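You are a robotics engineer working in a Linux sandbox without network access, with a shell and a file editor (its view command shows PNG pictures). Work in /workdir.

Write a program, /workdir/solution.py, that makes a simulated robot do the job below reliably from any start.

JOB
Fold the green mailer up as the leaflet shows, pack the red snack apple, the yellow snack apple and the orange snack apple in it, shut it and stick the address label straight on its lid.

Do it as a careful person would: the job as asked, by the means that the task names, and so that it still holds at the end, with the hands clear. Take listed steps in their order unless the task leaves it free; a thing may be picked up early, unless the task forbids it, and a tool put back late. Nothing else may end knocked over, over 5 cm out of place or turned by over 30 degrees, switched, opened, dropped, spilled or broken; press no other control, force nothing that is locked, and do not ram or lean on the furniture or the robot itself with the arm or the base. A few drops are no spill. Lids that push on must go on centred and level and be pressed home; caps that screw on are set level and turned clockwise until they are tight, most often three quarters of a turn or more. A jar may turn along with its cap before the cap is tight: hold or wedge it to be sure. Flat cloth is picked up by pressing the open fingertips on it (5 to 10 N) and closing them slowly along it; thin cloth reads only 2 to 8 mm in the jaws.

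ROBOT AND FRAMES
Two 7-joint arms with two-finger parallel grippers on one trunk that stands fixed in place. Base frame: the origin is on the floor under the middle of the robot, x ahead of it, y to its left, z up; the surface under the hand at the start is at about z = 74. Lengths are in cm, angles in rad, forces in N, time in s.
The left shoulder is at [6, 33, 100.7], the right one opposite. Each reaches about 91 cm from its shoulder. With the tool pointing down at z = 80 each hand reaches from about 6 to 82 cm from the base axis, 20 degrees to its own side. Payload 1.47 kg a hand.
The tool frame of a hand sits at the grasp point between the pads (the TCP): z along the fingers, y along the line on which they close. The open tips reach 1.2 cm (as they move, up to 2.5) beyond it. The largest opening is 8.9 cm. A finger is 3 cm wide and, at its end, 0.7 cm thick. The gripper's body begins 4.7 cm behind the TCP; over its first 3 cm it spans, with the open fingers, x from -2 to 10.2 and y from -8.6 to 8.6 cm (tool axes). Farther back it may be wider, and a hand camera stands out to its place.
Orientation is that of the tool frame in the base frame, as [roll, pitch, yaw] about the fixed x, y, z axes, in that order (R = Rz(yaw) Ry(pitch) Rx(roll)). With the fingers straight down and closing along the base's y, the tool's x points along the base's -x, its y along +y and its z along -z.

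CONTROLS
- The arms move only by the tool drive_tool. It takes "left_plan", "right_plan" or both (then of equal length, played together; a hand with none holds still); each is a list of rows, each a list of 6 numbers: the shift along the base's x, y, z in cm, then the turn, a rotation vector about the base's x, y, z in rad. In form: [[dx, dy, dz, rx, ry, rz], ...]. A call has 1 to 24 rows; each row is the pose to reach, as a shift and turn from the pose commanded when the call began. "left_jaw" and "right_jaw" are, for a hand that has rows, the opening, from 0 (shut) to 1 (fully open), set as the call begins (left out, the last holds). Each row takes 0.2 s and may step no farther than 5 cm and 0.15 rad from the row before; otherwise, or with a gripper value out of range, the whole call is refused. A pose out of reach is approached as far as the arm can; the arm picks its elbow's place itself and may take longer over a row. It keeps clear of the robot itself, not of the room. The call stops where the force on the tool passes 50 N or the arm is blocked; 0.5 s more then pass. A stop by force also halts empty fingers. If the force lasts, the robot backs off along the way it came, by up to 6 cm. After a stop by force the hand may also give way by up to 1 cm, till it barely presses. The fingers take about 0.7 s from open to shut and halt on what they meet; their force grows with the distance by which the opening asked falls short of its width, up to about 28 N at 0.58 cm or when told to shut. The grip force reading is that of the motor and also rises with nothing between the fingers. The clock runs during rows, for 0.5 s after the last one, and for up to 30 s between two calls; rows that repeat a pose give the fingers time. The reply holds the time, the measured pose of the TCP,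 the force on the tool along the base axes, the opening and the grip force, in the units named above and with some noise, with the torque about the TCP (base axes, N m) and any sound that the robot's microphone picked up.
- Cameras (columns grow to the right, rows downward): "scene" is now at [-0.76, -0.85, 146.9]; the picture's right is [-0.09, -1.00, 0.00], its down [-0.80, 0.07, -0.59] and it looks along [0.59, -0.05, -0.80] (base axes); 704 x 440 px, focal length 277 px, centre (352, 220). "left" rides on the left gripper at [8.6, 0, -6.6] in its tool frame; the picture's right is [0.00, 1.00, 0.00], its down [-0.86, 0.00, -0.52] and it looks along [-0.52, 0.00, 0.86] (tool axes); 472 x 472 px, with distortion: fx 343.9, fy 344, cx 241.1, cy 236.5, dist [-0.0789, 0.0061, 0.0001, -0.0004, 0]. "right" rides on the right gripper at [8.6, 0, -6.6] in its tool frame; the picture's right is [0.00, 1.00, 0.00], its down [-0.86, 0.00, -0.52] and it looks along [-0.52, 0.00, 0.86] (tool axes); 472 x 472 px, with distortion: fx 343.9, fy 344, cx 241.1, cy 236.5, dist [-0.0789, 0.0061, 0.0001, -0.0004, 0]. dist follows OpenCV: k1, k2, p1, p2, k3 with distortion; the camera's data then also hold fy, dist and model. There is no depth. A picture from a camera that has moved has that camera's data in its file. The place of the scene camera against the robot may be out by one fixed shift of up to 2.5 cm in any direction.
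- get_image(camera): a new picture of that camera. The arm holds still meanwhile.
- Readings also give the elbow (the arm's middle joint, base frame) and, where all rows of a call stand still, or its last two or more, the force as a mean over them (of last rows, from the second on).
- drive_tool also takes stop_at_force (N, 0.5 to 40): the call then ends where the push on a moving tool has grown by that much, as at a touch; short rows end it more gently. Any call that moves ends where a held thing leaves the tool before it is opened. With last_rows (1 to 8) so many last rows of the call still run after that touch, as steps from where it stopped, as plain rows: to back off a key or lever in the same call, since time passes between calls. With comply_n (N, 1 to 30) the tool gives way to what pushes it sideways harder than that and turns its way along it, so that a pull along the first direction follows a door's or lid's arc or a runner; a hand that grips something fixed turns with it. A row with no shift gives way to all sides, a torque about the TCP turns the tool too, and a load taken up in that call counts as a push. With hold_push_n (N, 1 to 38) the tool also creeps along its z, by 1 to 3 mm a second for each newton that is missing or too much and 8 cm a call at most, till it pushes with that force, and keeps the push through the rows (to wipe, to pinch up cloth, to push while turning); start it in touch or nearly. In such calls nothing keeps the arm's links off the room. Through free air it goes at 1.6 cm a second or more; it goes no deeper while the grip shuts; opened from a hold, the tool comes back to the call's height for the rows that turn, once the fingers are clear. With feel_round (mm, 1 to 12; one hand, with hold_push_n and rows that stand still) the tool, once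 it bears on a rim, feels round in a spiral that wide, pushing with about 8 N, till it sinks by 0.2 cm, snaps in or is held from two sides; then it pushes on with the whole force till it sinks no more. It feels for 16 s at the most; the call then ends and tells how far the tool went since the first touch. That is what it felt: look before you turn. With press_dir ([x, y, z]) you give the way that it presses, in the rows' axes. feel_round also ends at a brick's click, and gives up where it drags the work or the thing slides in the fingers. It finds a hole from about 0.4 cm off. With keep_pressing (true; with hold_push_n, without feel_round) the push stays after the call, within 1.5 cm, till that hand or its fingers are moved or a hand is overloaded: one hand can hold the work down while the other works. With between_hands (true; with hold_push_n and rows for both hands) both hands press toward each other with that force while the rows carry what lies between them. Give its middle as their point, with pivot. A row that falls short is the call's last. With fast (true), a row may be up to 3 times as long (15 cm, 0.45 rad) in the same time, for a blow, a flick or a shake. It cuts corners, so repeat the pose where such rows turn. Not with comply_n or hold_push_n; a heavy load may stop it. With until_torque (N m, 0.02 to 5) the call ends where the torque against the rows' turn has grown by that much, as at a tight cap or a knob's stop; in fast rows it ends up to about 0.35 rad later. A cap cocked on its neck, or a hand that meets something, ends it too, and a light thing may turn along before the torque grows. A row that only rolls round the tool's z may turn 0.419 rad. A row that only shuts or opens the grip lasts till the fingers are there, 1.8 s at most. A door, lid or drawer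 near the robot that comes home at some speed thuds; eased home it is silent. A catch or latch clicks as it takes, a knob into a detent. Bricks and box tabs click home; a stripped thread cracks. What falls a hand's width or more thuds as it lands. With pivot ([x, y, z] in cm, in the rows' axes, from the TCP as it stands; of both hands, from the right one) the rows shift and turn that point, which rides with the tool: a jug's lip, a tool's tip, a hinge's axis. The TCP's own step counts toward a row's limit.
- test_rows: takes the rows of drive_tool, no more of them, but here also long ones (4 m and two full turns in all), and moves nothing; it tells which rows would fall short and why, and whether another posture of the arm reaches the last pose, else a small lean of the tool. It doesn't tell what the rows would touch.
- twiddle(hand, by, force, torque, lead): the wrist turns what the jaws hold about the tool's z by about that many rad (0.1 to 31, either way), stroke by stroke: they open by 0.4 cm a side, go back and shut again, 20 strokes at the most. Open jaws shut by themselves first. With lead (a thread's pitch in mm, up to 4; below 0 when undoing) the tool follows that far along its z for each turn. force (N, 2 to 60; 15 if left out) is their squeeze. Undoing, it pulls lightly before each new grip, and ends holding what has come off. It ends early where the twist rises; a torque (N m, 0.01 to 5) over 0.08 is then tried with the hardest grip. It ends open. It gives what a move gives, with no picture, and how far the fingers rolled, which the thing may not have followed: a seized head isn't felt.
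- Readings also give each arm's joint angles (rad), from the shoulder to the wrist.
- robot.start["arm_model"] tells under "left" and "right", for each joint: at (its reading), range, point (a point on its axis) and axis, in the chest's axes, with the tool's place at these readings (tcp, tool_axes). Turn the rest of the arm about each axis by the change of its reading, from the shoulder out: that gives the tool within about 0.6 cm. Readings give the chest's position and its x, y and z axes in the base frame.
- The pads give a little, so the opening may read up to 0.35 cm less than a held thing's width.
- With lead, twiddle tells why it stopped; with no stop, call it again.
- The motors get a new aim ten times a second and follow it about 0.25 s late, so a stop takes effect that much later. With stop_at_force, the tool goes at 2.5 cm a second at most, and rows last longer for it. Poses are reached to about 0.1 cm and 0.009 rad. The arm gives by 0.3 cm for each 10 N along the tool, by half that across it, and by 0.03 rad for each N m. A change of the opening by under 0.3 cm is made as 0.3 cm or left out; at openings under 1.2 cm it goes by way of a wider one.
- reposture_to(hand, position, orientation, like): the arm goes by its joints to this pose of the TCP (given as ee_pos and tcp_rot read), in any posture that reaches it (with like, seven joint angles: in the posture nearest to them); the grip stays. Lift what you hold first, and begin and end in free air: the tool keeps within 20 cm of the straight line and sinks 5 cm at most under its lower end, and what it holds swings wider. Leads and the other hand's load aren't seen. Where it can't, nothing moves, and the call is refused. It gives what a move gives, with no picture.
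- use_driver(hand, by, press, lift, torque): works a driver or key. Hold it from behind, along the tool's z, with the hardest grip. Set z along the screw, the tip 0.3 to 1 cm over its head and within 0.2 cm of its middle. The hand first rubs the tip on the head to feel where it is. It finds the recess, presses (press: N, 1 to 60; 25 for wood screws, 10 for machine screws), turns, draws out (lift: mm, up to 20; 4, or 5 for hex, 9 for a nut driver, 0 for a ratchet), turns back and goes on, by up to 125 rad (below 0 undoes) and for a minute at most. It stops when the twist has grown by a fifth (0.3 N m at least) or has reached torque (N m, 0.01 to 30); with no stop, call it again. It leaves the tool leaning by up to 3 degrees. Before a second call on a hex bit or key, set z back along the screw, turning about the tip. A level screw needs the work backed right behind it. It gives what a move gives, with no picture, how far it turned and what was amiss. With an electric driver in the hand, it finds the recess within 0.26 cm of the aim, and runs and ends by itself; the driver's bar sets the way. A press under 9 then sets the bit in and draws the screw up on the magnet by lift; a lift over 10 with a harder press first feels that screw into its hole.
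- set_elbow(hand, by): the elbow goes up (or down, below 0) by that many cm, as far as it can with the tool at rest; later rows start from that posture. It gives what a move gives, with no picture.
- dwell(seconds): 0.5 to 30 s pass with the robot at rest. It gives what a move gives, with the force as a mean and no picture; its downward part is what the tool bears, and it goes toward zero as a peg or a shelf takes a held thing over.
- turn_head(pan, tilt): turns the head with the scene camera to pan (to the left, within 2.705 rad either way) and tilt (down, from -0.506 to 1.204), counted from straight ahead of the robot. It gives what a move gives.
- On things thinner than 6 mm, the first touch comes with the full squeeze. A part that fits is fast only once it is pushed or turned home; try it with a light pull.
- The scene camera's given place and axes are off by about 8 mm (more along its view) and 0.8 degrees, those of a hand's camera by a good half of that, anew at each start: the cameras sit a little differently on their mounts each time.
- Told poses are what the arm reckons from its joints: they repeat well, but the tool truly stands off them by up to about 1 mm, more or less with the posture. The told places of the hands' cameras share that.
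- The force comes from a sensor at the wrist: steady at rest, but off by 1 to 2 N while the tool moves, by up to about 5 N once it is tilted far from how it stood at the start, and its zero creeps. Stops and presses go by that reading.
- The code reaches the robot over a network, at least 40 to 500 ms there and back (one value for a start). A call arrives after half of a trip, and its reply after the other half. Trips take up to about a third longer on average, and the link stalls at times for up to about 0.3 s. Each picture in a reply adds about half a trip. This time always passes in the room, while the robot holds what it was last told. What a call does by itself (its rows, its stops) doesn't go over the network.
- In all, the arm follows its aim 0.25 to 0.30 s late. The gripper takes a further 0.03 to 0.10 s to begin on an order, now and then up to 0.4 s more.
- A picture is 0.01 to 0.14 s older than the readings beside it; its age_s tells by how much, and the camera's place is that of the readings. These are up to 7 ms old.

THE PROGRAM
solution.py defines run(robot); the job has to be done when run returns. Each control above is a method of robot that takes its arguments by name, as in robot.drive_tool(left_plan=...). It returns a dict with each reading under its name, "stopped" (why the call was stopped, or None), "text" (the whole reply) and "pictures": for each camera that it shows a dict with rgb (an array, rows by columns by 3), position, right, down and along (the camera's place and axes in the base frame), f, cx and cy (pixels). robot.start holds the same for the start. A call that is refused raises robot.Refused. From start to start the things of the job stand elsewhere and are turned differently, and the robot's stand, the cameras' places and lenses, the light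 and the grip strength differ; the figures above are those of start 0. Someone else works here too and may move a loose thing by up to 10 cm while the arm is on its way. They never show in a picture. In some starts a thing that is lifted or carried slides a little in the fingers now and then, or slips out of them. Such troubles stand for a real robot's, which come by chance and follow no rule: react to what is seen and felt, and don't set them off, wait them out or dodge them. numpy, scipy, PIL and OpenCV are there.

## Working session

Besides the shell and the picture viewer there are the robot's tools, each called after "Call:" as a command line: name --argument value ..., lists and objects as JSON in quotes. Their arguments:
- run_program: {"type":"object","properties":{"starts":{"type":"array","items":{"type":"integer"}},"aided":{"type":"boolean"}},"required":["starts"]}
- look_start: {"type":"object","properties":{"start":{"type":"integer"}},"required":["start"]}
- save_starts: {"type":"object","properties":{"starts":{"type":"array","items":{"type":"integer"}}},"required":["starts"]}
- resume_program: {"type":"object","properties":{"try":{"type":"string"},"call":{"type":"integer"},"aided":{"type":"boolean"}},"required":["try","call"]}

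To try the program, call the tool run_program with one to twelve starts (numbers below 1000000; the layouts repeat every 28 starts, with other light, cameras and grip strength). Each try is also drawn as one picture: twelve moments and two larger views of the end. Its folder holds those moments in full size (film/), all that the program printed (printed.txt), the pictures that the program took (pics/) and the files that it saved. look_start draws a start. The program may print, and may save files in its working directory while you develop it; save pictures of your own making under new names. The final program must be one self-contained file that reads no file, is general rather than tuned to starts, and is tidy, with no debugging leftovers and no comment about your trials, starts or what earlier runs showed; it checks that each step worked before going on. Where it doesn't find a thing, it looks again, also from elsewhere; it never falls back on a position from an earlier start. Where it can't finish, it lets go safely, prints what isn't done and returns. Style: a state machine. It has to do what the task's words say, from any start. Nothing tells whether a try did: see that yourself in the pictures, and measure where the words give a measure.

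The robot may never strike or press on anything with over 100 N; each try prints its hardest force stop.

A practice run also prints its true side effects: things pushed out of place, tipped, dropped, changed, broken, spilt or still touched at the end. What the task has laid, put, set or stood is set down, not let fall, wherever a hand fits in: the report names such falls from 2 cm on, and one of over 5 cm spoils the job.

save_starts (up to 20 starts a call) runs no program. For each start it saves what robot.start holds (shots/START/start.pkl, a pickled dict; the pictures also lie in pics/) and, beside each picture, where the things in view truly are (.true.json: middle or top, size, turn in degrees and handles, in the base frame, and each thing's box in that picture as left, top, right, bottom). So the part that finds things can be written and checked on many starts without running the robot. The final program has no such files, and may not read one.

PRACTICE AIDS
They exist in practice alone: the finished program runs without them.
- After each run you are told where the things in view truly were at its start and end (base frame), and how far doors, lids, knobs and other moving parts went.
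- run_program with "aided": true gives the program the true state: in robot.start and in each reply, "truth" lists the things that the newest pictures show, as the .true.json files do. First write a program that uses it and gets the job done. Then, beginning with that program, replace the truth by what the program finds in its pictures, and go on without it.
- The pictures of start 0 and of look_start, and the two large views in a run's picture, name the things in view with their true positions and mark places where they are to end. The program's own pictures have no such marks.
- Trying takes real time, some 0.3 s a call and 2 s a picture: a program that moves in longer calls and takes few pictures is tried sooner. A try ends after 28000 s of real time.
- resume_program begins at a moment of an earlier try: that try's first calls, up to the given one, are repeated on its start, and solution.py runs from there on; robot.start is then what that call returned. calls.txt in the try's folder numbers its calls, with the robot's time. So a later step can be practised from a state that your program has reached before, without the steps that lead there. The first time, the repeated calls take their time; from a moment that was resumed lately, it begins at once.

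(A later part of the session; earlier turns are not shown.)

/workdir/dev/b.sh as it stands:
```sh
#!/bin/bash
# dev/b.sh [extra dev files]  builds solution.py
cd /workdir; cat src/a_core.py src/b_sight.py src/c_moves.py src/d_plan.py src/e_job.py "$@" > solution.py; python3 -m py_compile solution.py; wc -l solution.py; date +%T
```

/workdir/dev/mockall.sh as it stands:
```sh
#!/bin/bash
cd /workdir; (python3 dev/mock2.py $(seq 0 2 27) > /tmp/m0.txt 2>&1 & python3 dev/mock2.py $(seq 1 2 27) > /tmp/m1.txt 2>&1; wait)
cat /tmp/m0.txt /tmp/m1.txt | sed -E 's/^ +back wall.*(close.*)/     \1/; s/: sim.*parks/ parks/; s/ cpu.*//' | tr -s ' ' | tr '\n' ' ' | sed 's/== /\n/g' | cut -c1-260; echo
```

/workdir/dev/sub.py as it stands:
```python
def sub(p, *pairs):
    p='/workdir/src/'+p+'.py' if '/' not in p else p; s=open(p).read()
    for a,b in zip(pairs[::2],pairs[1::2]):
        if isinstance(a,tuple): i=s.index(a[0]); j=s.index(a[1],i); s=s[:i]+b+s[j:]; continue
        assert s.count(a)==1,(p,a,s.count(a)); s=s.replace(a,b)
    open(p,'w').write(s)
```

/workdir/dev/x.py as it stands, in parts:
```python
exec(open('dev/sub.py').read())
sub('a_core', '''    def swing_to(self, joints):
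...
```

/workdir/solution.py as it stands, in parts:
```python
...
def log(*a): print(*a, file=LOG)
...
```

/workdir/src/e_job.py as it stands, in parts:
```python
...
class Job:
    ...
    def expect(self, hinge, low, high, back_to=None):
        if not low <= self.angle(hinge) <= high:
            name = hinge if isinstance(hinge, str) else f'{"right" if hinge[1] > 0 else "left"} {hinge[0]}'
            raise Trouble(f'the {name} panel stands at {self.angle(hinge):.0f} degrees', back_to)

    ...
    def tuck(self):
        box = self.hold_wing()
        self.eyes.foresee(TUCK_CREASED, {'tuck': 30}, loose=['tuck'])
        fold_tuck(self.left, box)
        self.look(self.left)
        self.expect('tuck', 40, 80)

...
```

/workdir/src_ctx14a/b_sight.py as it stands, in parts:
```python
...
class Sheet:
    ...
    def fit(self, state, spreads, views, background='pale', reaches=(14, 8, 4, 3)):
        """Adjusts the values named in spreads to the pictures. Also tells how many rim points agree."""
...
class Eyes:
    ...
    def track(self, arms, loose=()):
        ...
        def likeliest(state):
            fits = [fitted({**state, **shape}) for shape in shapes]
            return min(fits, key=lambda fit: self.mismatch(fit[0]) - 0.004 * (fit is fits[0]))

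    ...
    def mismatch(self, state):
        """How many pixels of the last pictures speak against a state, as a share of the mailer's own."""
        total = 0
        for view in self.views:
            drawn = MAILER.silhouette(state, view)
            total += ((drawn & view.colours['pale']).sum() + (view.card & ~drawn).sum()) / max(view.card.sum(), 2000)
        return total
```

```bash
cd /workdir; cat > /tmp/ed.py <<'E'
exec(open('dev/sub.py').read())
sub('b_sight', "self.mismatch(fit[0]) - 0.004 * (fit is fits[0]))", "self.mismatch(fit[0]) - 0.012 * (fit is fits[0]))")
sub('e_job', "self.expect('tuck', 40, 80)", "self.expect('tuck', 35, 80)")
E
python3 /tmp/ed.py; diff -r src /tmp/src_old; timeout 570 dev/mockall.sh
```

```text
diff -r src/b_sight.py /tmp/src_old/b_sight.py
431c431
<             return min(fits, key=lambda fit: self.mismatch(fit[0]) - 0.012 * (fit is fits[0]))
---
>             return min(fits, key=lambda fit: self.mismatch(fit[0]) - 0.004 * (fit is fits[0]))
diff -r src/d_plan.py /tmp/src_old/d_plan.py
238c238
<                 if room > 0:
---
>                 if room >= MARGIN:
240,241c240
<                     cramped = max(0, 2.5 - room) * (2 if room >= MARGIN else 100)
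<                     choices += [(handicap + cost + shift + cramped + strain, rehearsal, box, spare)
---
>                     choices += [(handicap + cost + shift + 2 * max(0, 2.5 - room) + strain, rehearsal, box, spare)
diff -r src/e_job.py /tmp/src_old/e_job.py
382c382
<                 pin_base(helper, blank, 4.3, max(17 - 2 * self.failures['front wall'], 13))
---
>                 pin_base(helper, blank, 4.3, max(19 - 3 * self.failures['front wall'], 13))
508c508
<         self.expect('tuck', 35, 80)
---
>         self.expect('tuck', 40, 80)
533c533,534
<         self.check_lid()
---
>             self.look(self.right)
>         self.expect('lid', 86, 105)
536,544d536
<     def check_lid(self):
<         """Sees that the lid stays shut. One that stands ajar shows best from right above."""
<         self.eyes.state.update(AJAR)
<         self.eyes.foresee(SHUT)
<         look_inside(self.right, self.eyes.box)
<         box = self.eyes.track([self.right])
<         self.expect('lid', 86, 105, 'shut')
<         return box
< 
601,602c593,598
<         smooth_label(self.right, label_spot(self.check_lid()))
<         spot = label_spot(self.check_lid())
---
>         self.eyes.foresee({}, AJAR, loose=['lid'])
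>         spot = label_spot(self.look(self.right))
>         self.expect('lid', 78, 105, 'shut')
>         smooth_label(self.right, spot)
>         look_inside(self.right, self.eyes.box)
>         spot = label_spot(self.eyes.track([self.right]))

0 parks 3  close(48,-8,-100)  stick/lay_label/dab: hands 3.69  stick/lay_label: hands 3.60 
2 parks 2  close(48,-8,-100)  stick/lay_label/dab: hands 3.69  stick/lay_label: hands 3.60 
4 parks 1  close(48,-8,-100)  stick/lay_label/dab: hands 3.69  stick/lay_label: hands 3.60 
6 parks 2  close(48,-8,-100)  stick/lay_label/dab: hands 3.69  stick/lay_label: hands 3.60 
8 parks 3  close(48,-2,-100)  stick/lay_label/dab: hands 3.60  stick/lay_label: hands 3.44 
10 parks 2  close(48,-8,-100)  stick/lay_label/dab: hands 3.69  stick/lay_label: hands 3.60 
12 parks 2  close(48,-8,-100)  stick/lay_label/dab: hands 3.69  stick/lay_label: hands 3.60 
14 parks 1  close(45,-18,-100)  stick/lay_label/dab: hands 3.86  stick/lay_label: hands 3.71 
16 parks 2  close(45,-18,-100)  stick/lay_label/dab: hands 3.86  stick/lay_label: hands 3.71 
18 parks 3  close(48,-12,-100)  stick/lay_label/dab: hands 3.69  stick/lay_label: hands 3.60  stick/lay_label: l room 0.54 
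20 parks 3  close(48,-8,-100)  stick/lay_label/dab: hands 3.69  stick/lay_label: hands 3.60 
22 parks 3  close(48,-8,-100)  stick/lay_label/dab: hands 3.69  stick/lay_label: hands 3.60 
24 parks 2  close(45,-18,-100)  stick/lay_label/dab: hands 3.86  stick/lay_label: hands 3.71 
26 parks 2  close(48,-8,-100)  stick/lay_label/dab: hands 3.69  stick/lay_label: hands 3.60 
1 parks 1  close(48,-8,-100)  stick/lay_label/dab: hands 3.69  stick/lay_label: hands 3.60 
3 parks 1  close(48,-8,-100)  stick/lay_label/dab: hands 3.69  stick/lay_label: hands 3.60 
5 parks 3  close(48,-8,-100)  stick/lay_label/dab: hands 3.69  stick/lay_label: hands 3.60 
7 parks 2  close(48,-8,-100)  stick/lay_label/dab: hands 3.69  stick/lay_label: hands 3.60 
9 parks 3  close(49,-6,-100)  stick/lay_label/dab: hands 3.69  stick/lay_label: hands 3.60 
11 parks 1  close(48,-8,-100)  stick/lay_label/dab: hands 3.69  stick/lay_label: hands 3.60 
13 parks 2  close(48,-8,-100)  stick/lay_label/dab: hands 3.69  stick/lay_label: hands 3.60 
15 parks 2  close(49,-6,-100)  stick/lay_label/dab: hands 3.69  stick/lay_label: hands 3.60 
17 parks 1  close(48,-8,-100)  stick/lay_label/dab: hands 3.69  stick/lay_label: hands 3.60 
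19 parks 2  close(48,-8,-100)  stick/lay_label/dab: hands 3.69  stick/lay_label: hands 3.60 
21 parks 3  close(48,-8,-100)  stick/lay_label/dab: hands 3.69  stick/lay_label: hands 3.60 
23 parks 2  close(48,-8,-100)  stick/lay_label/dab: hands 3.69  stick/lay_label: hands 3.60 
25 parks 2  close(48,-8,-100)  stick/lay_label/dab: hands 3.69  stick/lay_label: hands 3.60 
27 parks 3  close(48,-8,-100)  stick/lay_label/dab: hands 3.69  stick/lay_label: hands 3.60 
```

```bash
cd /workdir; dev/b.sh; cp -r src src_ctx15a; cp solution.py solution_ctx15a.py.bak; wc solution.py; grep -c "dev\b\|log(" solution.py; python3 -m pyflakes solution.py 2>&1 | head; python3 -c "import ast;ast.parse(open('solution.py').read())"; awk 'length>120' solution.py | wc -l; head -30 solution.py; tail -4 solution.py
```

```text
2421 solution.py
02:42:32
  2421  12579 109818 solution.py
0
python3.13: No module named pyflakes
0
"""Folds the mailer, packs the three apples, shuts the lid and sticks the label on it."""
import collections
import contextlib
import functools
import heapq
import itertools
import math
import re

import cv2
import numpy as np
from scipy.optimize import least_squares
from scipy.spatial import cKDTree
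from scipy.spatial.transform import Rotation

X, Y, UP = np.eye(3)
OPEN = 8.89
TABLE = 74.0


class Trouble(Exception):
    """A step did not go as planned. It may name an earlier step to go back to."""

    def __init__(self, what, back_to=None):
        super().__init__(what)
        self.back_to = back_to


# ---------------------------------------------------------------- geometry



def run(robot):
    Job(robot).run()
```

Call:
run_program --starts '[200,202,203,207,212,213,215,221,223,211,214,197]' --aided false

```text
start 200: the program ran to its end; ended at 1147 s after 575 calls; force stops 1, the hardest at 50 N; side effects: none; picture: runs/068_start200/film.png
truly, at the start (base frame, cm): green mailer middle [56.2, -4.4, 74.1], turned -103.0 degrees; snack apple middle [45.7, -35.6, 76.5], turned 31.0 degrees; green mailer inside top [56.6, -4.5, 74.3], turned -103.0 degrees; snack apple middle [65.3, -33.3, 76.6], turned -41.0 degrees; snack apple middle [77.6, -27.2, 76.6], turned -41.0 degrees; address label middle [54.7, 29.1, 81.5], turned -95.0 degrees; green mailer right inner wall middle [51.5, -25.2, 74.1], turned to 0.0 degrees (shut 90.0, open 0.0); green mailer left front ear middle [50.0, 10.0, 74.1], turned to -0.0 degrees (shut 90.0, open 0.0); green mailer right wall top middle [52.4, -21.5, 74.1], turned to 0.0 degrees (shut 90.0, open 0.0); label feeder middle [58.0, 28.8, 77.7], turned -95.0 degrees; green mailer right front ear middle [44.5, -14.7, 74.1], turned to -0.0 degrees (shut 90.0, open 0.0); green mailer right outer wall middle [53.2, -17.8, 74.1], turned to -0.0 degrees (shut 90.0, open 0.0); green mailer left outer wall middle [59.3, 9.1, 74.1], turned to -0.0 degrees (shut 90.0, open 0.0); green mailer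 left wall top middle [60.1, 12.8, 74.1], turned to 0.0 degrees (shut 90.0, open 0.0); green mailer front wall middle [47.1, -2.3, 74.1], turned to 0.0 degrees (shut 90.0, open 0.0); green mailer left inner wall middle [60.9, 16.4, 74.1], turned to 0.0 degrees (shut 90.0, open 0.0)
truly, at the end (base frame, cm): address label middle [47.7, -9.6, 81.0], turned -101.0 degrees; green mailer right wall top middle [46.1, -17.6, 81.1], turned to 87.6 degrees (shut 90.0, open 0.0); green mailer right outer wall middle [46.0, -18.0, 77.6], turned to 89.6 degrees (shut 90.0, open 0.0); green mailer right lid wing middle [46.4, -16.7, 78.2], turned to 93.5 degrees (shut 90.0, open 0.0); green mailer right inner wall middle [46.1, -17.3, 77.7], turned to 91.8 degrees (shut 90.0, open 0.0); label feeder middle [58.0, 28.7, 77.7], turned -94.0 degrees
truly, parts that move: green mailer right inner wall turns from 90 (shut) to 0 (open) degrees: 0 at the start, 0 to 108.9 on the way, 91.8 at the end; green mailer left front ear turns from 90 (shut) to 0 (open) degrees: -0 at the start, -78.8 to 172 on the way, 89.5 at the end; green mailer right wall top turns from 90 (shut) to 0 (open) degrees: 0 at the start, 0 to 99.5 on the way, 87.6 at the end; green mailer right front ear turns from 90 (shut) to 0 (open) degrees: -0 at the start, -78.8 to 172 on the way, 89.5 at the end; green mailer right outer wall turns from 90 (shut) to 0 (open) degrees: -0 at the start, -0 to 90.4 on the way, 89.6 at the end; green mailer left outer wall turns from 90 (shut) to 0 (open) degrees: -0 at the start, -0 to 90.5 on the way, 89.6 at the end; green mailer left wall top turns from 90 (shut) to 0 (open) degrees: 0 at the start, 0 to 98.3 on the way, 87.6 at the end; green mailer front wall turns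 from 90 (shut) to 0 (open) degrees: 0 at the start, -3.8 to 161.7 on the way, 89.4 at the end
left flap: stopped in row 5 (left hand): the force on the tool passed its limit at 50 N (the readings are from after the stop); the commanded pose is now the measured one
The mailer is folded, packed, shut and labelled.

start 202: the program ran to its end; ended at 996 s after 606 calls; force stops 0; side effects: none; picture: runs/068_start202/film.png
truly, at the start (base frame, cm): green mailer middle [50.9, -4.6, 74.1], turned -65.0 degrees; snack apple middle [34.2, -29.7, 76.5], turned -71.0 degrees; green mailer inside top [51.3, -4.4, 74.3], turned -65.0 degrees; snack apple middle [59.2, -39.6, 76.6], turned 93.0 degrees; snack apple middle [64.8, -28.1, 76.6], turned -144.0 degrees; address label middle [59.4, 23.1, 81.5], turned -61.0 degrees; green mailer left outer wall middle [45.1, 7.9, 74.1], turned to -0.0 degrees (shut 90.0, open 0.0); green mailer left wall top middle [43.5, 11.3, 74.1], turned to 0.0 degrees (shut 90.0, open 0.0); green mailer left inner wall middle [41.9, 14.7, 74.1], turned to 0.0 degrees (shut 90.0, open 0.0); green mailer left back ear middle [54.0, 10.7, 74.1], turned to 0.0 degrees (shut 90.0, open 0.0); green mailer left front ear middle [37.3, 2.9, 74.1], turned to -0.0 degrees (shut 90.0, open 0.0); green mailer back wall middle [59.4, -0.7, 74.1], turned to -0.0 degrees (shut 90.0, open 0.0); label feeder middle [62.3, 24.7, 77.7], turned -61.0 degrees; green mailer left lid wing middle [62.8, 13.9, 74.1], turned to 0.0 degrees (shut 90.0, open 0.0); green mailer front wall middle [42.5, -8.6, 74.1], turned to 0.0 degrees (shut 90.0, open 0.0); green mailer right front ear middle [47.9, -20.0, 74.1], turned to -0.0 degrees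 (shut 90.0, open 0.0)
truly, at the end (base frame, cm): address label middle [47.6, -9.3, 81.0], turned -103.0 degrees; green mailer right wall top middle [45.8, -17.5, 81.1], turned to 89.0 degrees (shut 90.0, open 0.0); green mailer right outer wall middle [45.7, -17.8, 77.6], turned to 89.6 degrees (shut 90.0, open 0.0); green mailer right lid wing middle [46.1, -16.5, 78.3], turned to 93.9 degrees (shut 90.0, open 0.0); green mailer right inner wall middle [45.8, -17.1, 77.7], turned to 90.4 degrees (shut 90.0, open 0.0)
truly, parts that move: green mailer left outer wall turns from 90 (shut) to 0 (open) degrees: -0 at the start, -0 to 90.4 on the way, 89.6 at the end; green mailer left wall top turns from 90 (shut) to 0 (open) degrees: 0 at the start, 0 to 99.4 on the way, 87 at the end; green mailer left inner wall turns from 90 (shut) to 0 (open) degrees: 0 at the start, 0 to 109 on the way, 92.4 at the end; green mailer left back ear turns from 90 (shut) to 0 (open) degrees: 0 at the start, 0 to 172 on the way, 89.5 at the end; green mailer left front ear turns from 90 (shut) to 0 (open) degrees: -0 at the start, -78.9 to 172 on the way, 89.5 at the end; green mailer back wall turns from 90 (shut) to 0 (open) degrees: -0 at the start, -0.7 to 121.6 on the way, 90.8 at the end; green mailer left lid wing turns from 90 (shut) to 0 (open) degrees: 0 at the start, -1.3 to 172 on the way, 91.8 at the end; green mailer front wall turns from 90 (shut) to 0 (open) degrees: 0 at the start, -3.9 to 162 on the way, 89.4 at the end
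The mailer is folded, packed, shut and labelled.

start 203: the program ran to its end; ended at 1058 s after 582 calls; force stops 1, the hardest at 50 N; side effects: none; picture: runs/068_start203/film.png
truly, at the start (base frame, cm): green mailer middle [48.4, 3.6, 74.1], turned -105.0 degrees; snack apple middle [48.2, -34.5, 76.5], turned -3.0 degrees; green mailer inside top [48.8, 3.5, 74.3], turned -105.0 degrees; snack apple middle [62.7, -37.9, 76.6], turned -105.0 degrees; snack apple middle [61.9, -20.2, 76.6], turned -143.0 degrees; address label middle [60.8, 35.2, 81.5], turned -94.0 degrees; green mailer left front ear middle [42.8, 18.2, 74.1], turned to -0.0 degrees (shut 90.0, open 0.0); green mailer left outer wall middle [52.0, 16.9, 74.1], turned to -0.0 degrees (shut 90.0, open 0.0); green mailer front wall middle [39.4, 6.0, 74.1], turned to 0.0 degrees (shut 90.0, open 0.0); green mailer left wall top middle [53.0, 20.5, 74.1], turned to 0.0 degrees (shut 90.0, open 0.0); green mailer right inner wall middle [42.8, -17.0, 74.1], turned to 0.0 degrees (shut 90.0, open 0.0); green mailer right wall top middle [43.8, -13.4, 74.1], turned to 0.0 degrees (shut 90.0, open 0.0); green mailer left inner wall middle [54.0, 24.1, 74.1], turned to 0.0 degrees (shut 90.0, open 0.0); green mailer right outer wall middle [44.8, -9.7, 74.1], turned to -0.0 degrees (shut 90.0, open 0.0); green mailer left back ear middle [60.6, 13.3, 74.1], turned to 0.0 degrees (shut 90.0, open 0.0); green mailer back wall middle [57.4, 1.1, 74.1], turned to -0.0 degrees (shut 90.0, open 0.0)
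truly, at the end (base frame, cm): address label middle [47.8, -9.2, 81.0], turned -102.0 degrees; green mailer right wall top middle [46.1, -17.2, 81.1], turned to 89.6 degrees (shut 90.0, open 0.0); green mailer right outer wall middle [46.0, -17.5, 77.6], turned to 89.6 degrees (shut 90.0, open 0.0); green mailer right front ear middle [42.9, -16.5, 77.5], turned to 89.5 degrees (shut 90.0, open 0.0); green mailer right lid wing middle [46.4, -16.3, 78.2], turned to 91.9 degrees (shut 90.0, open 0.0); green mailer right inner wall middle [46.2, -16.8, 77.7], turned to 89.8 degrees (shut 90.0, open 0.0)
truly, parts that move: green mailer left front ear turns from 90 (shut) to 0 (open) degrees: -0 at the start, -78.6 to 172 on the way, 89.5 at the end; green mailer left outer wall turns from 90 (shut) to 0 (open) degrees: -0 at the start, -0 to 90.4 on the way, 89.6 at the end; green mailer front wall turns from 90 (shut) to 0 (open) degrees: 0 at the start, -4 to 161.6 on the way, 89.4 at the end; green mailer left wall top turns from 90 (shut) to 0 (open) degrees: 0 at the start, -0.1 to 99.3 on the way, 88.9 at the end; green mailer right inner wall turns from 90 (shut) to 0 (open) degrees: 0 at the start, -0.1 to 108.5 on the way, 89.8 at the end; green mailer right wall top turns from 90 (shut) to 0 (open) degrees: 0 at the start, -0.1 to 99.6 on the way, 89.6 at the end; green mailer left inner wall turns from 90 (shut) to 0 (open) degrees: 0 at the start, -0.1 to 108.6 on the way, 90.5 at the end; green mailer right outer wall turns from 90 (shut) to 0 (open) degrees: -0 at the start, -0 to 90.4 on the way, 89.6 at the end
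front wall: stopped in row 10 (right hand): the force on the tool passed its limit at 50 N (the readings are from after the stop); the commanded pose is now the measured one
The mailer is folded, packed, shut and labelled.

start 207: the program ran to its end; ended at 934 s after 549 calls; force stops 0; side effects: none; picture: runs/068_start207/film.png
truly, at the start (base frame, cm): green mailer middle [53.1, -0.6, 74.1], turned -66.0 degrees; snack apple middle [65.2, -32.6, 76.5], turned -48.0 degrees; green mailer inside top [53.5, -0.4, 74.3], turned -66.0 degrees; snack apple middle [52.1, -40.2, 76.6], turned 130.0 degrees; snack apple middle [76.0, -28.3, 76.6], turned -57.0 degrees; address label middle [57.2, 27.8, 81.5], turned -81.0 degrees; green mailer right front ear middle [49.9, -15.9, 74.1], turned to -0.0 degrees (shut 90.0, open 0.0); green mailer left front ear middle [39.5, 7.1, 74.1], turned to -0.0 degrees (shut 90.0, open 0.0); green mailer left wall top middle [45.9, 15.4, 74.1], turned to 0.0 degrees (shut 90.0, open 0.0); green mailer left outer wall middle [47.5, 12.0, 74.1], turned to -0.0 degrees (shut 90.0, open 0.0); green mailer left inner wall middle [44.4, 18.8, 74.1], turned to 0.0 degrees (shut 90.0, open 0.0); green mailer right inner wall middle [61.9, -20.0, 74.1], turned to 0.0 degrees (shut 90.0, open 0.0); green mailer right wall top middle [60.4, -16.6, 74.1], turned to 0.0 degrees (shut 90.0, open 0.0); green mailer right outer wall middle [58.8, -13.2, 74.1], turned to -0.0 degrees (shut 90.0, open 0.0); green mailer front wall middle [44.6, -4.4, 74.1], turned to 0.0 degrees (shut 90.0, open 0.0); green mailer left back ear middle [56.3, 14.7, 74.1], turned to 0.0 degrees (shut 90.0, open 0.0)
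truly, at the end (base frame, cm): address label middle [48.3, -9.7, 81.0], turned -102.0 degrees; green mailer right wall top middle [46.6, -17.7, 81.1], turned to 88.6 degrees (shut 90.0, open 0.0); green mailer right outer wall middle [46.6, -18.0, 77.6], turned to 89.6 degrees (shut 90.0, open 0.0); green mailer right lid wing middle [47.0, -16.7, 78.2], turned to 93.4 degrees (shut 90.0, open 0.0); green mailer right inner wall middle [46.7, -17.3, 77.7], turned to 90.8 degrees (shut 90.0, open 0.0)
truly, parts that move: green mailer right front ear turns from 90 (shut) to 0 (open) degrees: -0 at the start, -78.8 to 172 on the way, 89.5 at the end; green mailer left front ear turns from 90 (shut) to 0 (open) degrees: -0 at the start, -78.8 to 172 on the way, 89.5 at the end; green mailer left wall top turns from 90 (shut) to 0 (open) degrees: 0 at the start, -0.1 to 98.7 on the way, 85.9 at the end; green mailer left outer wall turns from 90 (shut) to 0 (open) degrees: -0 at the start, -0 to 90.4 on the way, 89.6 at the end; green mailer left inner wall turns from 90 (shut) to 0 (open) degrees: 0 at the start, -0.1 to 109.7 on the way, 93.5 at the end; green mailer right inner wall turns from 90 (shut) to 0 (open) degrees: 0 at the start, 0 to 109.2 on the way, 90.8 at the end; green mailer right wall top turns from 90 (shut) to 0 (open) degrees: 0 at the start, 0 to 99.6 on the way, 88.6 at the end; green mailer right outer wall turns from 90 (shut) to 0 (open) degrees: -0 at the start, -0 to 90.4 on the way, 89.6 at the end
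The mailer is folded, packed, shut and labelled.

start 212: the program ran to its end; ended at 989 s after 548 calls; force stops 0; side effects: none; picture: runs/068_start212/film.png
truly, at the start (base frame, cm): green mailer middle [53.4, -0.9, 74.1], turned -107.0 degrees; snack apple middle [44.3, -44.4, 76.5], turned -83.0 degrees; green mailer inside top [53.8, -1.0, 74.3], turned -107.0 degrees; snack apple middle [58.2, -43.1, 76.6], turned -16.0 degrees; snack apple middle [60.1, -35.2, 76.6], turned 97.0 degrees; address label middle [45.8, 29.0, 81.5], turned -68.0 degrees; green mailer front wall middle [44.5, 1.8, 74.1], turned to 0.0 degrees (shut 90.0, open 0.0); green mailer right inner wall middle [47.2, -21.3, 74.1], turned to 0.0 degrees (shut 90.0, open 0.0); green mailer left front ear middle [48.2, 13.9, 74.1], turned to -0.0 degrees (shut 90.0, open 0.0); green mailer right wall top middle [48.3, -17.7, 74.1], turned to 0.0 degrees (shut 90.0, open 0.0); green mailer right front ear middle [40.9, -10.3, 74.1], turned to -0.0 degrees (shut 90.0, open 0.0); green mailer left outer wall middle [57.4, 12.3, 74.1], turned to -0.0 degrees (shut 90.0, open 0.0); green mailer right outer wall middle [49.4, -14.1, 74.1], turned to -0.0 degrees (shut 90.0, open 0.0); leaflet middle [79.6, -44.5, 87.3], turned -100.0 degrees; green mailer left wall top middle [58.5, 16.0, 74.1], turned to 0.0 degrees (shut 90.0, open 0.0); label feeder middle [48.9, 30.3, 77.7], turned -68.0 degrees
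truly, at the end (base frame, cm): address label middle [44.6, -19.1, 81.0], turned -96.0 degrees; green mailer right wall top middle [43.4, -27.4, 81.1], turned to 89.1 degrees (shut 90.0, open 0.0); green mailer right lid wing middle [43.8, -26.5, 78.2], turned to 92.1 degrees (shut 90.0, open 0.0); green mailer right outer wall middle [43.4, -27.7, 77.6], turned to 89.6 degrees (shut 90.0, open 0.0); green mailer right front ear middle [40.2, -26.7, 77.5], turned to 89.5 degrees (shut 90.0, open 0.0); green mailer right inner wall middle [43.5, -27.0, 77.7], turned to 90.3 degrees (shut 90.0, open 0.0); label feeder middle [48.9, 30.2, 77.7], turned -67.0 degrees; green mailer lid middle [45.4, -17.6, 80.8], turned to 91.5 degrees (shut 90.0, open 0.0); green mailer front wall middle [39.6, -16.4, 77.6], turned to 89.4 degrees (shut 90.0, open 0.0); green mailer tuck flap middle [39.9, -16.5, 77.5], turned to 88.1 degrees (shut 90.0, open 0.0); green mailer back wall middle [51.1, -18.7, 77.6], turned to 90.8 degrees (shut 90.0, open 0.0)
truly, parts that move: green mailer front wall turns from 90 (shut) to 0 (open) degrees: 0 at the start, -3.8 to 161.6 on the way, 89.4 at the end; green mailer right inner wall turns from 90 (shut) to 0 (open) degrees: 0 at the start, 0 to 108.3 on the way, 90.3 at the end; green mailer left front ear turns from 90 (shut) to 0 (open) degrees: -0 at the start, -78.7 to 172 on the way, 89.5 at the end; green mailer right wall top turns from 90 (shut) to 0 (open) degrees: 0 at the start, 0 to 99.7 on the way, 89.1 at the end; green mailer right front ear turns from 90 (shut) to 0 (open) degrees: -0 at the start, -78.7 to 172 on the way, 89.5 at the end; green mailer left outer wall turns from 90 (shut) to 0 (open) degrees: -0 at the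 start, -0 to 90.4 on the way, 89.6 at the end; green mailer right outer wall turns from 90 (shut) to 0 (open) degrees: -0 at the start, -0 to 90.4 on the way, 89.6 at the end; green mailer left wall top turns from 90 (shut) to 0 (open) degrees: 0 at the start, 0 to 99.3 on the way, 89.4 at the end
The label is not quite straight or not quite in its place.
The mailer is folded, packed, shut and labelled.

start 213: the program ran to its end; ended at 1045 s after 559 calls; force stops 0; side effects: none; picture: runs/068_start213/film.png
truly, at the start (base frame, cm): green mailer middle [49.3, -7.3, 74.1], turned -81.0 degrees; snack apple middle [37.4, -34.1, 76.5], turned 63.0 degrees; green mailer inside top [49.7, -7.3, 74.3], turned -81.0 degrees; snack apple middle [58.0, -45.2, 76.6], turned -148.0 degrees; snack apple middle [67.7, -35.4, 76.6], turned -114.0 degrees; address label middle [50.2, 28.4, 81.5], turned -124.0 degrees; green mailer left front ear middle [38.2, 3.7, 74.1], turned to -0.0 degrees (shut 90.0, open 0.0); green mailer left outer wall middle [47.1, 6.3, 74.1], turned to -0.0 degrees (shut 90.0, open 0.0); green mailer left wall top middle [46.5, 10.0, 74.1], turned to 0.0 degrees (shut 90.0, open 0.0); green mailer left inner wall middle [45.9, 13.7, 74.1], turned to 0.0 degrees (shut 90.0, open 0.0); green mailer front wall middle [40.1, -8.8, 74.1], turned to 0.0 degrees (shut 90.0, open 0.0); green mailer right inner wall middle [52.7, -28.4, 74.1], turned to 0.0 degrees (shut 90.0, open 0.0); green mailer right front ear middle [42.2, -21.3, 74.1], turned to -0.0 degrees (shut 90.0, open 0.0); green mailer left back ear middle [56.4, 6.6, 74.1], turned to 0.0 degrees (shut 90.0, open 0.0); green mailer right wall top middle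 [52.1, -24.7, 74.1], turned to 0.0 degrees (shut 90.0, open 0.0); green mailer right outer wall middle [51.5, -21.0, 74.1], turned to -0.0 degrees (shut 90.0, open 0.0)
truly, at the end (base frame, cm): address label middle [48.2, -9.7, 81.0], turned -100.0 degrees; green mailer right wall top middle [46.5, -17.7, 81.1], turned to 89.7 degrees (shut 90.0, open 0.0); label feeder middle [53.0, 26.6, 77.7], turned -123.0 degrees; green mailer right front ear middle [43.3, -17.1, 77.5], turned to 89.5 degrees (shut 90.0, open 0.0); green mailer right outer wall middle [46.4, -18.0, 77.6], turned to 89.6 degrees (shut 90.0, open 0.0); green mailer right lid wing middle [46.8, -16.7, 78.3], turned to 94.9 degrees (shut 90.0, open 0.0); green mailer right inner wall middle [46.6, -17.3, 77.7], turned to 89.7 degrees (shut 90.0, open 0.0)
truly, parts that move: green mailer left front ear turns from 90 (shut) to 0 (open) degrees: -0 at the start, -78.8 to 172 on the way, 89.5 at the end; green mailer left outer wall turns from 90 (shut) to 0 (open) degrees: -0 at the start, -0.1 to 90.4 on the way, 89.6 at the end; green mailer left wall top turns from 90 (shut) to 0 (open) degrees: 0 at the start, 0 to 99.2 on the way, 87.6 at the end; green mailer left inner wall turns from 90 (shut) to 0 (open) degrees: 0 at the start, 0 to 109.4 on the way, 91.8 at the end; green mailer front wall turns from 90 (shut) to 0 (open) degrees: 0 at the start, -3.7 to 161.8 on the way, 89.4 at the end; green mailer right inner wall turns from 90 (shut) to 0 (open) degrees: 0 at the start, 0 to 108.7 on the way, 89.7 at the end; green mailer right front ear turns from 90 (shut) to 0 (open) degrees: -0 at the start, -78.8 to 172 on the way, 89.5 at the end; green mailer left back ear turns from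 90 (shut) to 0 (open) degrees: 0 at the start, 0 to 172 on the way, 89.5 at the end
The mailer is folded, packed, shut and labelled.

start 215: the program ran to its end; ended at 972 s after 569 calls; force stops 0; side effects: none; picture: runs/068_start215/film.png
truly, at the start (base frame, cm): green mailer middle [57.8, -2.2, 74.1], turned -83.0 degrees; snack apple middle [47.4, -37.1, 76.5], turned -127.0 degrees; green mailer inside top [58.2, -2.2, 74.3], turned -83.0 degrees; snack apple middle [60.3, -39.8, 76.6], turned -105.0 degrees; snack apple middle [67.5, -23.2, 76.6], turned 178.0 degrees; address label middle [56.0, 33.3, 81.5], turned -73.0 degrees; green mailer left front ear middle [47.1, 9.2, 74.1], turned to -0.0 degrees (shut 90.0, open 0.0); green mailer left outer wall middle [56.1, 11.5, 74.1], turned to -0.0 degrees (shut 90.0, open 0.0); green mailer left wall top middle [55.7, 15.3, 74.1], turned to 0.0 degrees (shut 90.0, open 0.0); green mailer left inner wall middle [55.2, 19.0, 74.1], turned to 0.0 degrees (shut 90.0, open 0.0); green mailer front wall middle [48.5, -3.3, 74.1], turned to 0.0 degrees (shut 90.0, open 0.0); green mailer left back ear middle [65.4, 11.4, 74.1], turned to 0.0 degrees (shut 90.0, open 0.0); label feeder middle [59.2, 34.3, 77.7], turned -73.0 degrees; green mailer back wall middle [67.1, -1.1, 74.1], turned to -0.0 degrees (shut 90.0, open 0.0); green mailer right front ear middle [50.2, -15.9, 74.1], turned to -0.0 degrees (shut 90.0, open 0.0); green mailer left lid wing middle [74.8, 11.7, 74.1], turned to 0.0 degrees (shut 90.0, open 0.0)
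truly, at the end (base frame, cm): address label middle [47.9, -8.9, 81.0], turned -105.0 degrees; green mailer right wall top middle [45.8, -16.9, 81.1], turned to 87.3 degrees (shut 90.0, open 0.0); label feeder middle [59.1, 34.2, 77.7], turned -73.0 degrees; green mailer right outer wall middle [45.7, -17.2, 77.6], turned to 89.6 degrees (shut 90.0, open 0.0); green mailer right lid wing middle [46.2, -16.1, 78.2], turned to 90.8 degrees (shut 90.0, open 0.0); green mailer right inner wall middle [45.9, -16.5, 77.7], turned to 92.1 degrees (shut 90.0, open 0.0)
truly, parts that move: green mailer left front ear turns from 90 (shut) to 0 (open) degrees: -0 at the start, -78.8 to 172 on the way, 89.5 at the end; green mailer left outer wall turns from 90 (shut) to 0 (open) degrees: -0 at the start, -0 to 90.4 on the way, 89.6 at the end; green mailer left wall top turns from 90 (shut) to 0 (open) degrees: 0 at the start, 0 to 99.2 on the way, 88.1 at the end; green mailer left inner wall turns from 90 (shut) to 0 (open) degrees: 0 at the start, 0 to 110.1 on the way, 91.3 at the end; green mailer front wall turns from 90 (shut) to 0 (open) degrees: 0 at the start, -4.1 to 161.7 on the way, 89.4 at the end; green mailer left back ear turns from 90 (shut) to 0 (open) degrees: 0 at the start, 0 to 172 on the way, 89.5 at the end; green mailer back wall turns from 90 (shut) to 0 (open) degrees: -0 at the start, -0.8 to 122.1 on the way, 90.8 at the end; green mailer right front ear turns from 90 (shut) to 0 (open) degrees: -0 at the start, -78.8 to 172 on the way, 89.5 at the end
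The mailer is folded, packed, shut and labelled.

start 221: the program ran to its end; ended at 956 s after 567 calls; force stops 0; side effects: none; picture: runs/068_start221/film.png
truly, at the start (base frame, cm): green mailer middle [48.9, -3.2, 74.1], turned -55.0 degrees; snack apple middle [45.4, -44.1, 76.5], turned 125.0 degrees; green mailer inside top [49.2, -3.0, 74.3], turned -55.0 degrees; snack apple middle [61.4, -28.0, 76.6], turned 17.0 degrees; snack apple middle [70.4, -27.5, 76.6], turned -20.0 degrees; address label middle [47.9, 37.6, 81.5], turned -107.0 degrees; green mailer left wall top middle [38.9, 11.3, 74.1], turned to 0.0 degrees (shut 90.0, open 0.0); green mailer left outer wall middle [41.1, 8.1, 74.1], turned to -0.0 degrees (shut 90.0, open 0.0); green mailer left inner wall middle [36.8, 14.3, 74.1], turned to 0.0 degrees (shut 90.0, open 0.0); green mailer left front ear middle [34.1, 2.0, 74.1], turned to -0.0 degrees (shut 90.0, open 0.0); green mailer left back ear middle [49.3, 12.4, 74.1], turned to 0.0 degrees (shut 90.0, open 0.0); green mailer right front ear middle [48.5, -18.9, 74.1], turned to -0.0 degrees (shut 90.0, open 0.0); green mailer front wall middle [41.2, -8.5, 74.1], turned to 0.0 degrees (shut 90.0, open 0.0); green mailer back wall middle [56.6, 2.1, 74.1], turned to -0.0 degrees (shut 90.0, open 0.0); green mailer left lid wing middle [57.5, 17.0, 74.1], turned to 0.0 degrees (shut 90.0, open 0.0); green mailer right outer wall middle [56.7, -14.6, 74.1], turned to -0.0 degrees (shut 90.0, open 0.0)
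truly, at the end (base frame, cm): address label middle [48.1, -9.4, 81.0], turned -101.0 degrees; label feeder middle [51.0, 36.6, 77.7], turned -106.0 degrees; green mailer right wall top middle [46.5, -17.5, 81.1], turned to 84.7 degrees (shut 90.0, open 0.0); green mailer right outer wall middle [46.5, -17.8, 77.6], turned to 89.6 degrees (shut 90.0, open 0.0); green mailer right lid wing middle [46.9, -16.6, 78.2], turned to 93.2 degrees (shut 90.0, open 0.0); green mailer right inner wall middle [46.6, -17.1, 77.7], turned to 94.7 degrees (shut 90.0, open 0.0)
truly, parts that move: green mailer left wall top turns from 90 (shut) to 0 (open) degrees: 0 at the start, 0 to 99.1 on the way, 86.7 at the end; green mailer left outer wall turns from 90 (shut) to 0 (open) degrees: -0 at the start, -0 to 90.4 on the way, 89.6 at the end; green mailer left inner wall turns from 90 (shut) to 0 (open) degrees: 0 at the start, 0 to 109.3 on the way, 92.7 at the end; green mailer left front ear turns from 90 (shut) to 0 (open) degrees: -0 at the start, -78.7 to 169.9 on the way, 89.5 at the end; green mailer left back ear turns from 90 (shut) to 0 (open) degrees: 0 at the start, 0 to 172 on the way, 89.5 at the end; green mailer right front ear turns from 90 (shut) to 0 (open) degrees: -0 at the start, -78.7 to 172 on the way, 89.5 at the end; green mailer front wall turns from 90 (shut) to 0 (open) degrees: 0 at the start, -4 to 161.6 on the way, 89.4 at the end; green mailer back wall turns from 90 (shut) to 0 (open) degrees: -0 at the start, -0.8 to 121.8 on the way, 90.8 at the end
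The mailer is folded, packed, shut and labelled.

start 223: the program ran to its end; ended at 966 s after 557 calls; force stops 0; side effects: none; picture: runs/068_start223/film.png
truly, at the start (base frame, cm): green mailer middle [55.3, -3.5, 74.1], turned -82.0 degrees; snack apple middle [44.8, -29.6, 76.5], turned -144.0 degrees; green mailer inside top [55.7, -3.4, 74.3], turned -82.0 degrees; snack apple middle [55.2, -37.3, 76.6], turned 132.0 degrees; snack apple middle [67.3, -28.5, 76.6], turned 68.0 degrees; address label middle [61.0, 36.3, 81.5], turned -95.0 degrees; green mailer left front ear middle [44.4, 7.7, 74.1], turned to -0.0 degrees (shut 90.0, open 0.0); green mailer right front ear middle [48.0, -17.3, 74.1], turned to -0.0 degrees (shut 90.0, open 0.0); green mailer left wall top middle [52.8, 13.9, 74.1], turned to 0.0 degrees (shut 90.0, open 0.0); green mailer left outer wall middle [53.3, 10.2, 74.1], turned to -0.0 degrees (shut 90.0, open 0.0); green mailer left inner wall middle [52.2, 17.6, 74.1], turned to 0.0 degrees (shut 90.0, open 0.0); green mailer front wall middle [46.1, -4.8, 74.1], turned to 0.0 degrees (shut 90.0, open 0.0); green mailer right wall top middle [57.8, -20.9, 74.1], turned to 0.0 degrees (shut 90.0, open 0.0); green mailer right inner wall middle [58.3, -24.6, 74.1], turned to 0.0 degrees (shut 90.0, open 0.0); green mailer right outer wall middle [57.3, -17.1, 74.1], turned to -0.0 degrees (shut 90.0, open 0.0); green mailer left back ear middle [62.6, 10.4, 74.1], turned to 0.0 degrees (shut 90.0, open 0.0)
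truly, at the end (base frame, cm): address label middle [47.6, -9.4, 81.0], turned -104.0 degrees; green mailer right wall top middle [45.8, -17.4, 81.1], turned to 87.7 degrees (shut 90.0, open 0.0); green mailer right outer wall middle [45.8, -17.8, 77.6], turned to 89.6 degrees (shut 90.0, open 0.0); green mailer right lid wing middle [46.2, -16.5, 78.2], turned to 93.5 degrees (shut 90.0, open 0.0); green mailer right inner wall middle [45.9, -17.1, 77.7], turned to 91.7 degrees (shut 90.0, open 0.0)
truly, parts that move: green mailer left front ear turns from 90 (shut) to 0 (open) degrees: -0 at the start, -78.2 to 172 on the way, 89.5 at the end; green mailer right front ear turns from 90 (shut) to 0 (open) degrees: -0 at the start, -78.2 to 172 on the way, 89.5 at the end; green mailer left wall top turns from 90 (shut) to 0 (open) degrees: 0 at the start, 0 to 99.2 on the way, 88.3 at the end; green mailer left outer wall turns from 90 (shut) to 0 (open) degrees: -0 at the start, -0 to 90.5 on the way, 89.6 at the end; green mailer left inner wall turns from 90 (shut) to 0 (open) degrees: 0 at the start, 0 to 109.3 on the way, 91.1 at the end; green mailer front wall turns from 90 (shut) to 0 (open) degrees: 0 at the start, -3.6 to 161.5 on the way, 89.4 at the end; green mailer right wall top turns from 90 (shut) to 0 (open) degrees: 0 at the start, 0 to 99.5 on the way, 87.7 at the end; green mailer right inner wall turns from 90 (shut) to 0 (open) degrees: 0 at the start, 0 to 109.6 on the way, 91.7 at the end
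The mailer is folded, packed, shut and labelled.

start 211: the program ran to its end; ended at 1027 s after 595 calls; force stops 0; side effects: none; picture: runs/068_start211/film.png
truly, at the start (base frame, cm): green mailer middle [57.3, 5.6, 74.1], turned -107.0 degrees; snack apple middle [54.0, -25.6, 76.5], turned -129.0 degrees; green mailer inside top [57.6, 5.5, 74.3], turned -107.0 degrees; snack apple middle [74.8, -24.6, 76.6], turned -130.0 degrees; snack apple middle [82.1, -15.6, 76.6], turned -87.0 degrees; address label middle [59.8, 41.7, 81.5], turned -102.0 degrees; green mailer right inner wall middle [51.0, -14.7, 74.1], turned to 0.0 degrees (shut 90.0, open 0.0); green mailer right wall top middle [52.1, -11.2, 74.1], turned to 0.0 degrees (shut 90.0, open 0.0); green mailer right front ear middle [44.7, -3.7, 74.1], turned to -0.0 degrees (shut 90.0, open 0.0); green mailer right outer wall middle [53.2, -7.6, 74.1], turned to -0.0 degrees (shut 90.0, open 0.0); green mailer left front ear middle [52.2, 20.4, 74.1], turned to -0.0 degrees (shut 90.0, open 0.0); green mailer front wall middle [48.3, 8.4, 74.1], turned to 0.0 degrees (shut 90.0, open 0.0); green mailer right back ear middle [62.3, -9.2, 74.1], turned to 0.0 degrees (shut 90.0, open 0.0); green mailer left outer wall middle [61.3, 18.8, 74.1], turned to -0.0 degrees (shut 90.0, open 0.0); green mailer left wall top middle [62.4, 22.4, 74.1], turned to 0.0 degrees (shut 90.0, open 0.0); green mailer left inner wall middle [63.5, 26.0, 74.1], turned to 0.0 degrees (shut 90.0, open 0.0)
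truly, at the end (base frame, cm): address label middle [49.6, -7.8, 81.0], turned -100.0 degrees; green mailer right wall top middle [47.9, -15.6, 81.1], turned to 83.9 degrees (shut 90.0, open 0.0); green mailer right outer wall middle [47.9, -15.9, 77.6], turned to 89.6 degrees (shut 90.0, open 0.0); green mailer right lid wing middle [48.3, -14.6, 78.3], turned to 94.0 degrees (shut 90.0, open 0.0)
truly, parts that move: green mailer right inner wall turns from 90 (shut) to 0 (open) degrees: 0 at the start, 0 to 109.1 on the way, 95.5 at the end; green mailer right wall top turns from 90 (shut) to 0 (open) degrees: 0 at the start, 0 to 99.6 on the way, 83.9 at the end; green mailer right front ear turns from 90 (shut) to 0 (open) degrees: -0 at the start, -78.8 to 172 on the way, 89.5 at the end; green mailer right outer wall turns from 90 (shut) to 0 (open) degrees: -0 at the start, -0 to 90.4 on the way, 89.6 at the end; green mailer left front ear turns from 90 (shut) to 0 (open) degrees: -0 at the start, -78.8 to 172 on the way, 89.5 at the end; green mailer front wall turns from 90 (shut) to 0 (open) degrees: 0 at the start, -4.5 to 161.8 on the way, 89.4 at the end; green mailer right back ear turns from 90 (shut) to 0 (open) degrees: 0 at the start, 0 to 172 on the way, 89.5 at the end; green mailer left outer wall turns from 90 (shut) to 0 (open) degrees: -0 at the start, -0 to 90.4 on the way, 89.6 at the end
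slide: the blank did not follow the fingers
The mailer is folded, packed, shut and labelled.

start 214: the program ran to its end; ended at 1443 s after 717 calls; force stops 2, the hardest at 50 N; side effects: none; picture: runs/068_start214/film.png
truly, at the start (base frame, cm): green mailer middle [70.0, -12.4, 74.1], turned 82.0 degrees; snack apple middle [37.6, -45.4, 76.5], turned 63.0 degrees; green mailer inside top [69.6, -12.4, 74.3], turned 82.0 degrees; snack apple middle [54.7, -51.9, 76.6], turned -42.0 degrees; snack apple middle [52.5, -40.3, 76.6], turned 176.0 degrees; address label middle [41.8, 11.5, 81.5], turned -102.0 degrees; label feeder middle [45.0, 10.8, 77.7], turned -102.0 degrees; green mailer left lid wing middle [50.0, -21.5, 74.1], turned to 0.0 degrees (shut 90.0, open 0.0); green mailer left back ear middle [59.1, -23.6, 74.1], turned to 0.0 degrees (shut 90.0, open 0.0); green mailer left inner wall middle [67.0, -33.5, 74.1], turned to 0.0 degrees (shut 90.0, open 0.0); green mailer tuck flap middle [42.9, -8.5, 74.1], turned to -0.0 degrees (shut 90.0, open 0.0); green mailer right lid wing middle [53.3, 1.9, 74.1], turned to 0.0 degrees (shut 90.0, open 0.0); green mailer left wall top middle [67.5, -29.9, 74.1], turned to 0.0 degrees (shut 90.0, open 0.0); green mailer left outer wall middle [68.1, -26.1, 74.1], turned to -0.0 degrees (shut 90.0, open 0.0); green mailer lid middle [51.7, -9.8, 74.1], turned to -0.0 degrees (shut 90.0, open 0.0); green mailer right back ear middle [62.7, 1.4, 74.1], turned to 0.0 degrees (shut 90.0, open 0.0)
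truly, at the end (base frame, cm): address label middle [47.7, -13.2, 81.0], turned -101.0 degrees; green mailer right wall top middle [46.0, -21.3, 81.1], turned to 89.4 degrees (shut 90.0, open 0.0); green mailer right front ear middle [42.8, -20.6, 77.5], turned to 89.5 degrees (shut 90.0, open 0.0); green mailer right outer wall middle [46.0, -21.6, 77.6], turned to 89.6 degrees (shut 90.0, open 0.0); green mailer right lid wing middle [46.4, -20.4, 78.2], turned to 91.7 degrees (shut 90.0, open 0.0); green mailer right inner wall middle [46.1, -20.9, 77.7], turned to 90.0 degrees (shut 90.0, open 0.0); green mailer lid middle [48.0, -11.5, 80.8], turned to 91.5 degrees (shut 90.0, open 0.0)
truly, parts that move: green mailer left lid wing turns from 90 (shut) to 0 (open) degrees: 0 at the start, -2.8 to 172 on the way, 94 at the end; green mailer left back ear turns from 90 (shut) to 0 (open) degrees: 0 at the start, -0.1 to 172 on the way, 89.5 at the end; green mailer left inner wall turns from 90 (shut) to 0 (open) degrees: 0 at the start, 0 to 108.9 on the way, 95.4 at the end; green mailer tuck flap turns from 90 (shut) to 0 (open) degrees: -0 at the start, -0 to 112.1 on the way, 88.1 at the end; green mailer right lid wing turns from 90 (shut) to 0 (open) degrees: 0 at the start, -1.9 to 172 on the way, 91.7 at the end; green mailer left wall top turns from 90 (shut) to 0 (open) degrees: 0 at the start, 0 to 99.3 on the way, 84 at the end; green mailer left outer wall turns from 90 (shut) to 0 (open) degrees: -0 at the start, -0.1 to 90.5 on the way, 89.6 at the end; green mailer lid turns from 90 (shut) to 0 (open) degrees: -0 at the start, -1.5 to 91.5 on the way, 91.5 at the end
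slide: there is no room to turn the blank
slide: stopped in row 5 (right hand): the force on the tool passed its limit at 50 N (the readings are from after the stop); the commanded pose is now the measured one
slide: stopped in row 9 (right hand): the force on the tool passed its limit at 50 N (the readings are from after the stop); the commanded pose is now the measured one
slide: the blank did not follow the fingers
The mailer is folded, packed, shut and labelled.

start 197: the program ran to its end; ended at 1085 s after 550 calls; force stops 0; side effects: none; picture: runs/068_start197/film.png
truly, at the start (base frame, cm): green mailer middle [55.0, -10.7, 74.1], turned -100.0 degrees; snack apple middle [42.9, -32.6, 76.5], turned 164.0 degrees; green mailer inside top [55.4, -10.8, 74.3], turned -100.0 degrees; snack apple middle [57.2, -40.8, 76.6], turned 25.0 degrees; snack apple middle [78.2, -30.3, 76.6], turned 38.0 degrees; address label middle [62.0, 31.3, 81.5], turned -116.0 degrees; green mailer left outer wall middle [57.5, 2.9, 74.1], turned to -0.0 degrees (shut 90.0, open 0.0); green mailer left wall top middle [58.1, 6.6, 74.1], turned to 0.0 degrees (shut 90.0, open 0.0); green mailer right inner wall middle [51.2, -31.7, 74.1], turned to 0.0 degrees (shut 90.0, open 0.0); green mailer right front ear middle [43.7, -21.5, 74.1], turned to -0.0 degrees (shut 90.0, open 0.0); green mailer right wall top middle [51.9, -28.0, 74.1], turned to 0.0 degrees (shut 90.0, open 0.0); green mailer left front ear middle [48.2, 3.4, 74.1], turned to -0.0 degrees (shut 90.0, open 0.0); green mailer left inner wall middle [58.8, 10.3, 74.1], turned to 0.0 degrees (shut 90.0, open 0.0); green mailer right outer wall middle [52.5, -24.3, 74.1], turned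 to -0.0 degrees (shut 90.0, open 0.0); green mailer left back ear middle [66.3, 0.1, 74.1], turned to 0.0 degrees (shut 90.0, open 0.0); green mailer front wall middle [45.8, -9.0, 74.1], turned to 0.0 degrees (shut 90.0, open 0.0)
truly, at the end (base frame, cm): address label middle [48.2, -9.3, 81.0], turned -101.0 degrees; green mailer right wall top middle [46.5, -17.1, 81.1], turned to 87.5 degrees (shut 90.0, open 0.0); green mailer right outer wall middle [46.5, -17.4, 77.6], turned to 89.6 degrees (shut 90.0, open 0.0); green mailer right lid wing middle [46.8, -16.3, 78.2], turned to 90.1 degrees (shut 90.0, open 0.0); green mailer right inner wall middle [46.6, -16.7, 77.7], turned to 91.9 degrees (shut 90.0, open 0.0)
truly, parts that move: green mailer left outer wall turns from 90 (shut) to 0 (open) degrees: -0 at the start, -0 to 90.5 on the way, 89.6 at the end; green mailer left wall top turns from 90 (shut) to 0 (open) degrees: 0 at the start, 0 to 99.1 on the way, 88.6 at the end; green mailer right inner wall turns from 90 (shut) to 0 (open) degrees: 0 at the start, 0 to 109.4 on the way, 91.9 at the end; green mailer right front ear turns from 90 (shut) to 0 (open) degrees: -0 at the start, -78.8 to 172 on the way, 89.5 at the end; green mailer right wall top turns from 90 (shut) to 0 (open) degrees: 0 at the start, 0 to 99.5 on the way, 87.5 at the end; green mailer left front ear turns from 90 (shut) to 0 (open) degrees: -0 at the start, -78.8 to 172 on the way, 89.5 at the end; green mailer left inner wall turns from 90 (shut) to 0 (open) degrees: 0 at the start, 0 to 109.2 on the way, 90.8 at the end; green mailer right outer wall turns from 90 (shut) to 0 (open) degrees: -0 at the start, -0 to 90.4 on the way, 89.6 at the end
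The mailer is folded, packed, shut and labelled.
```

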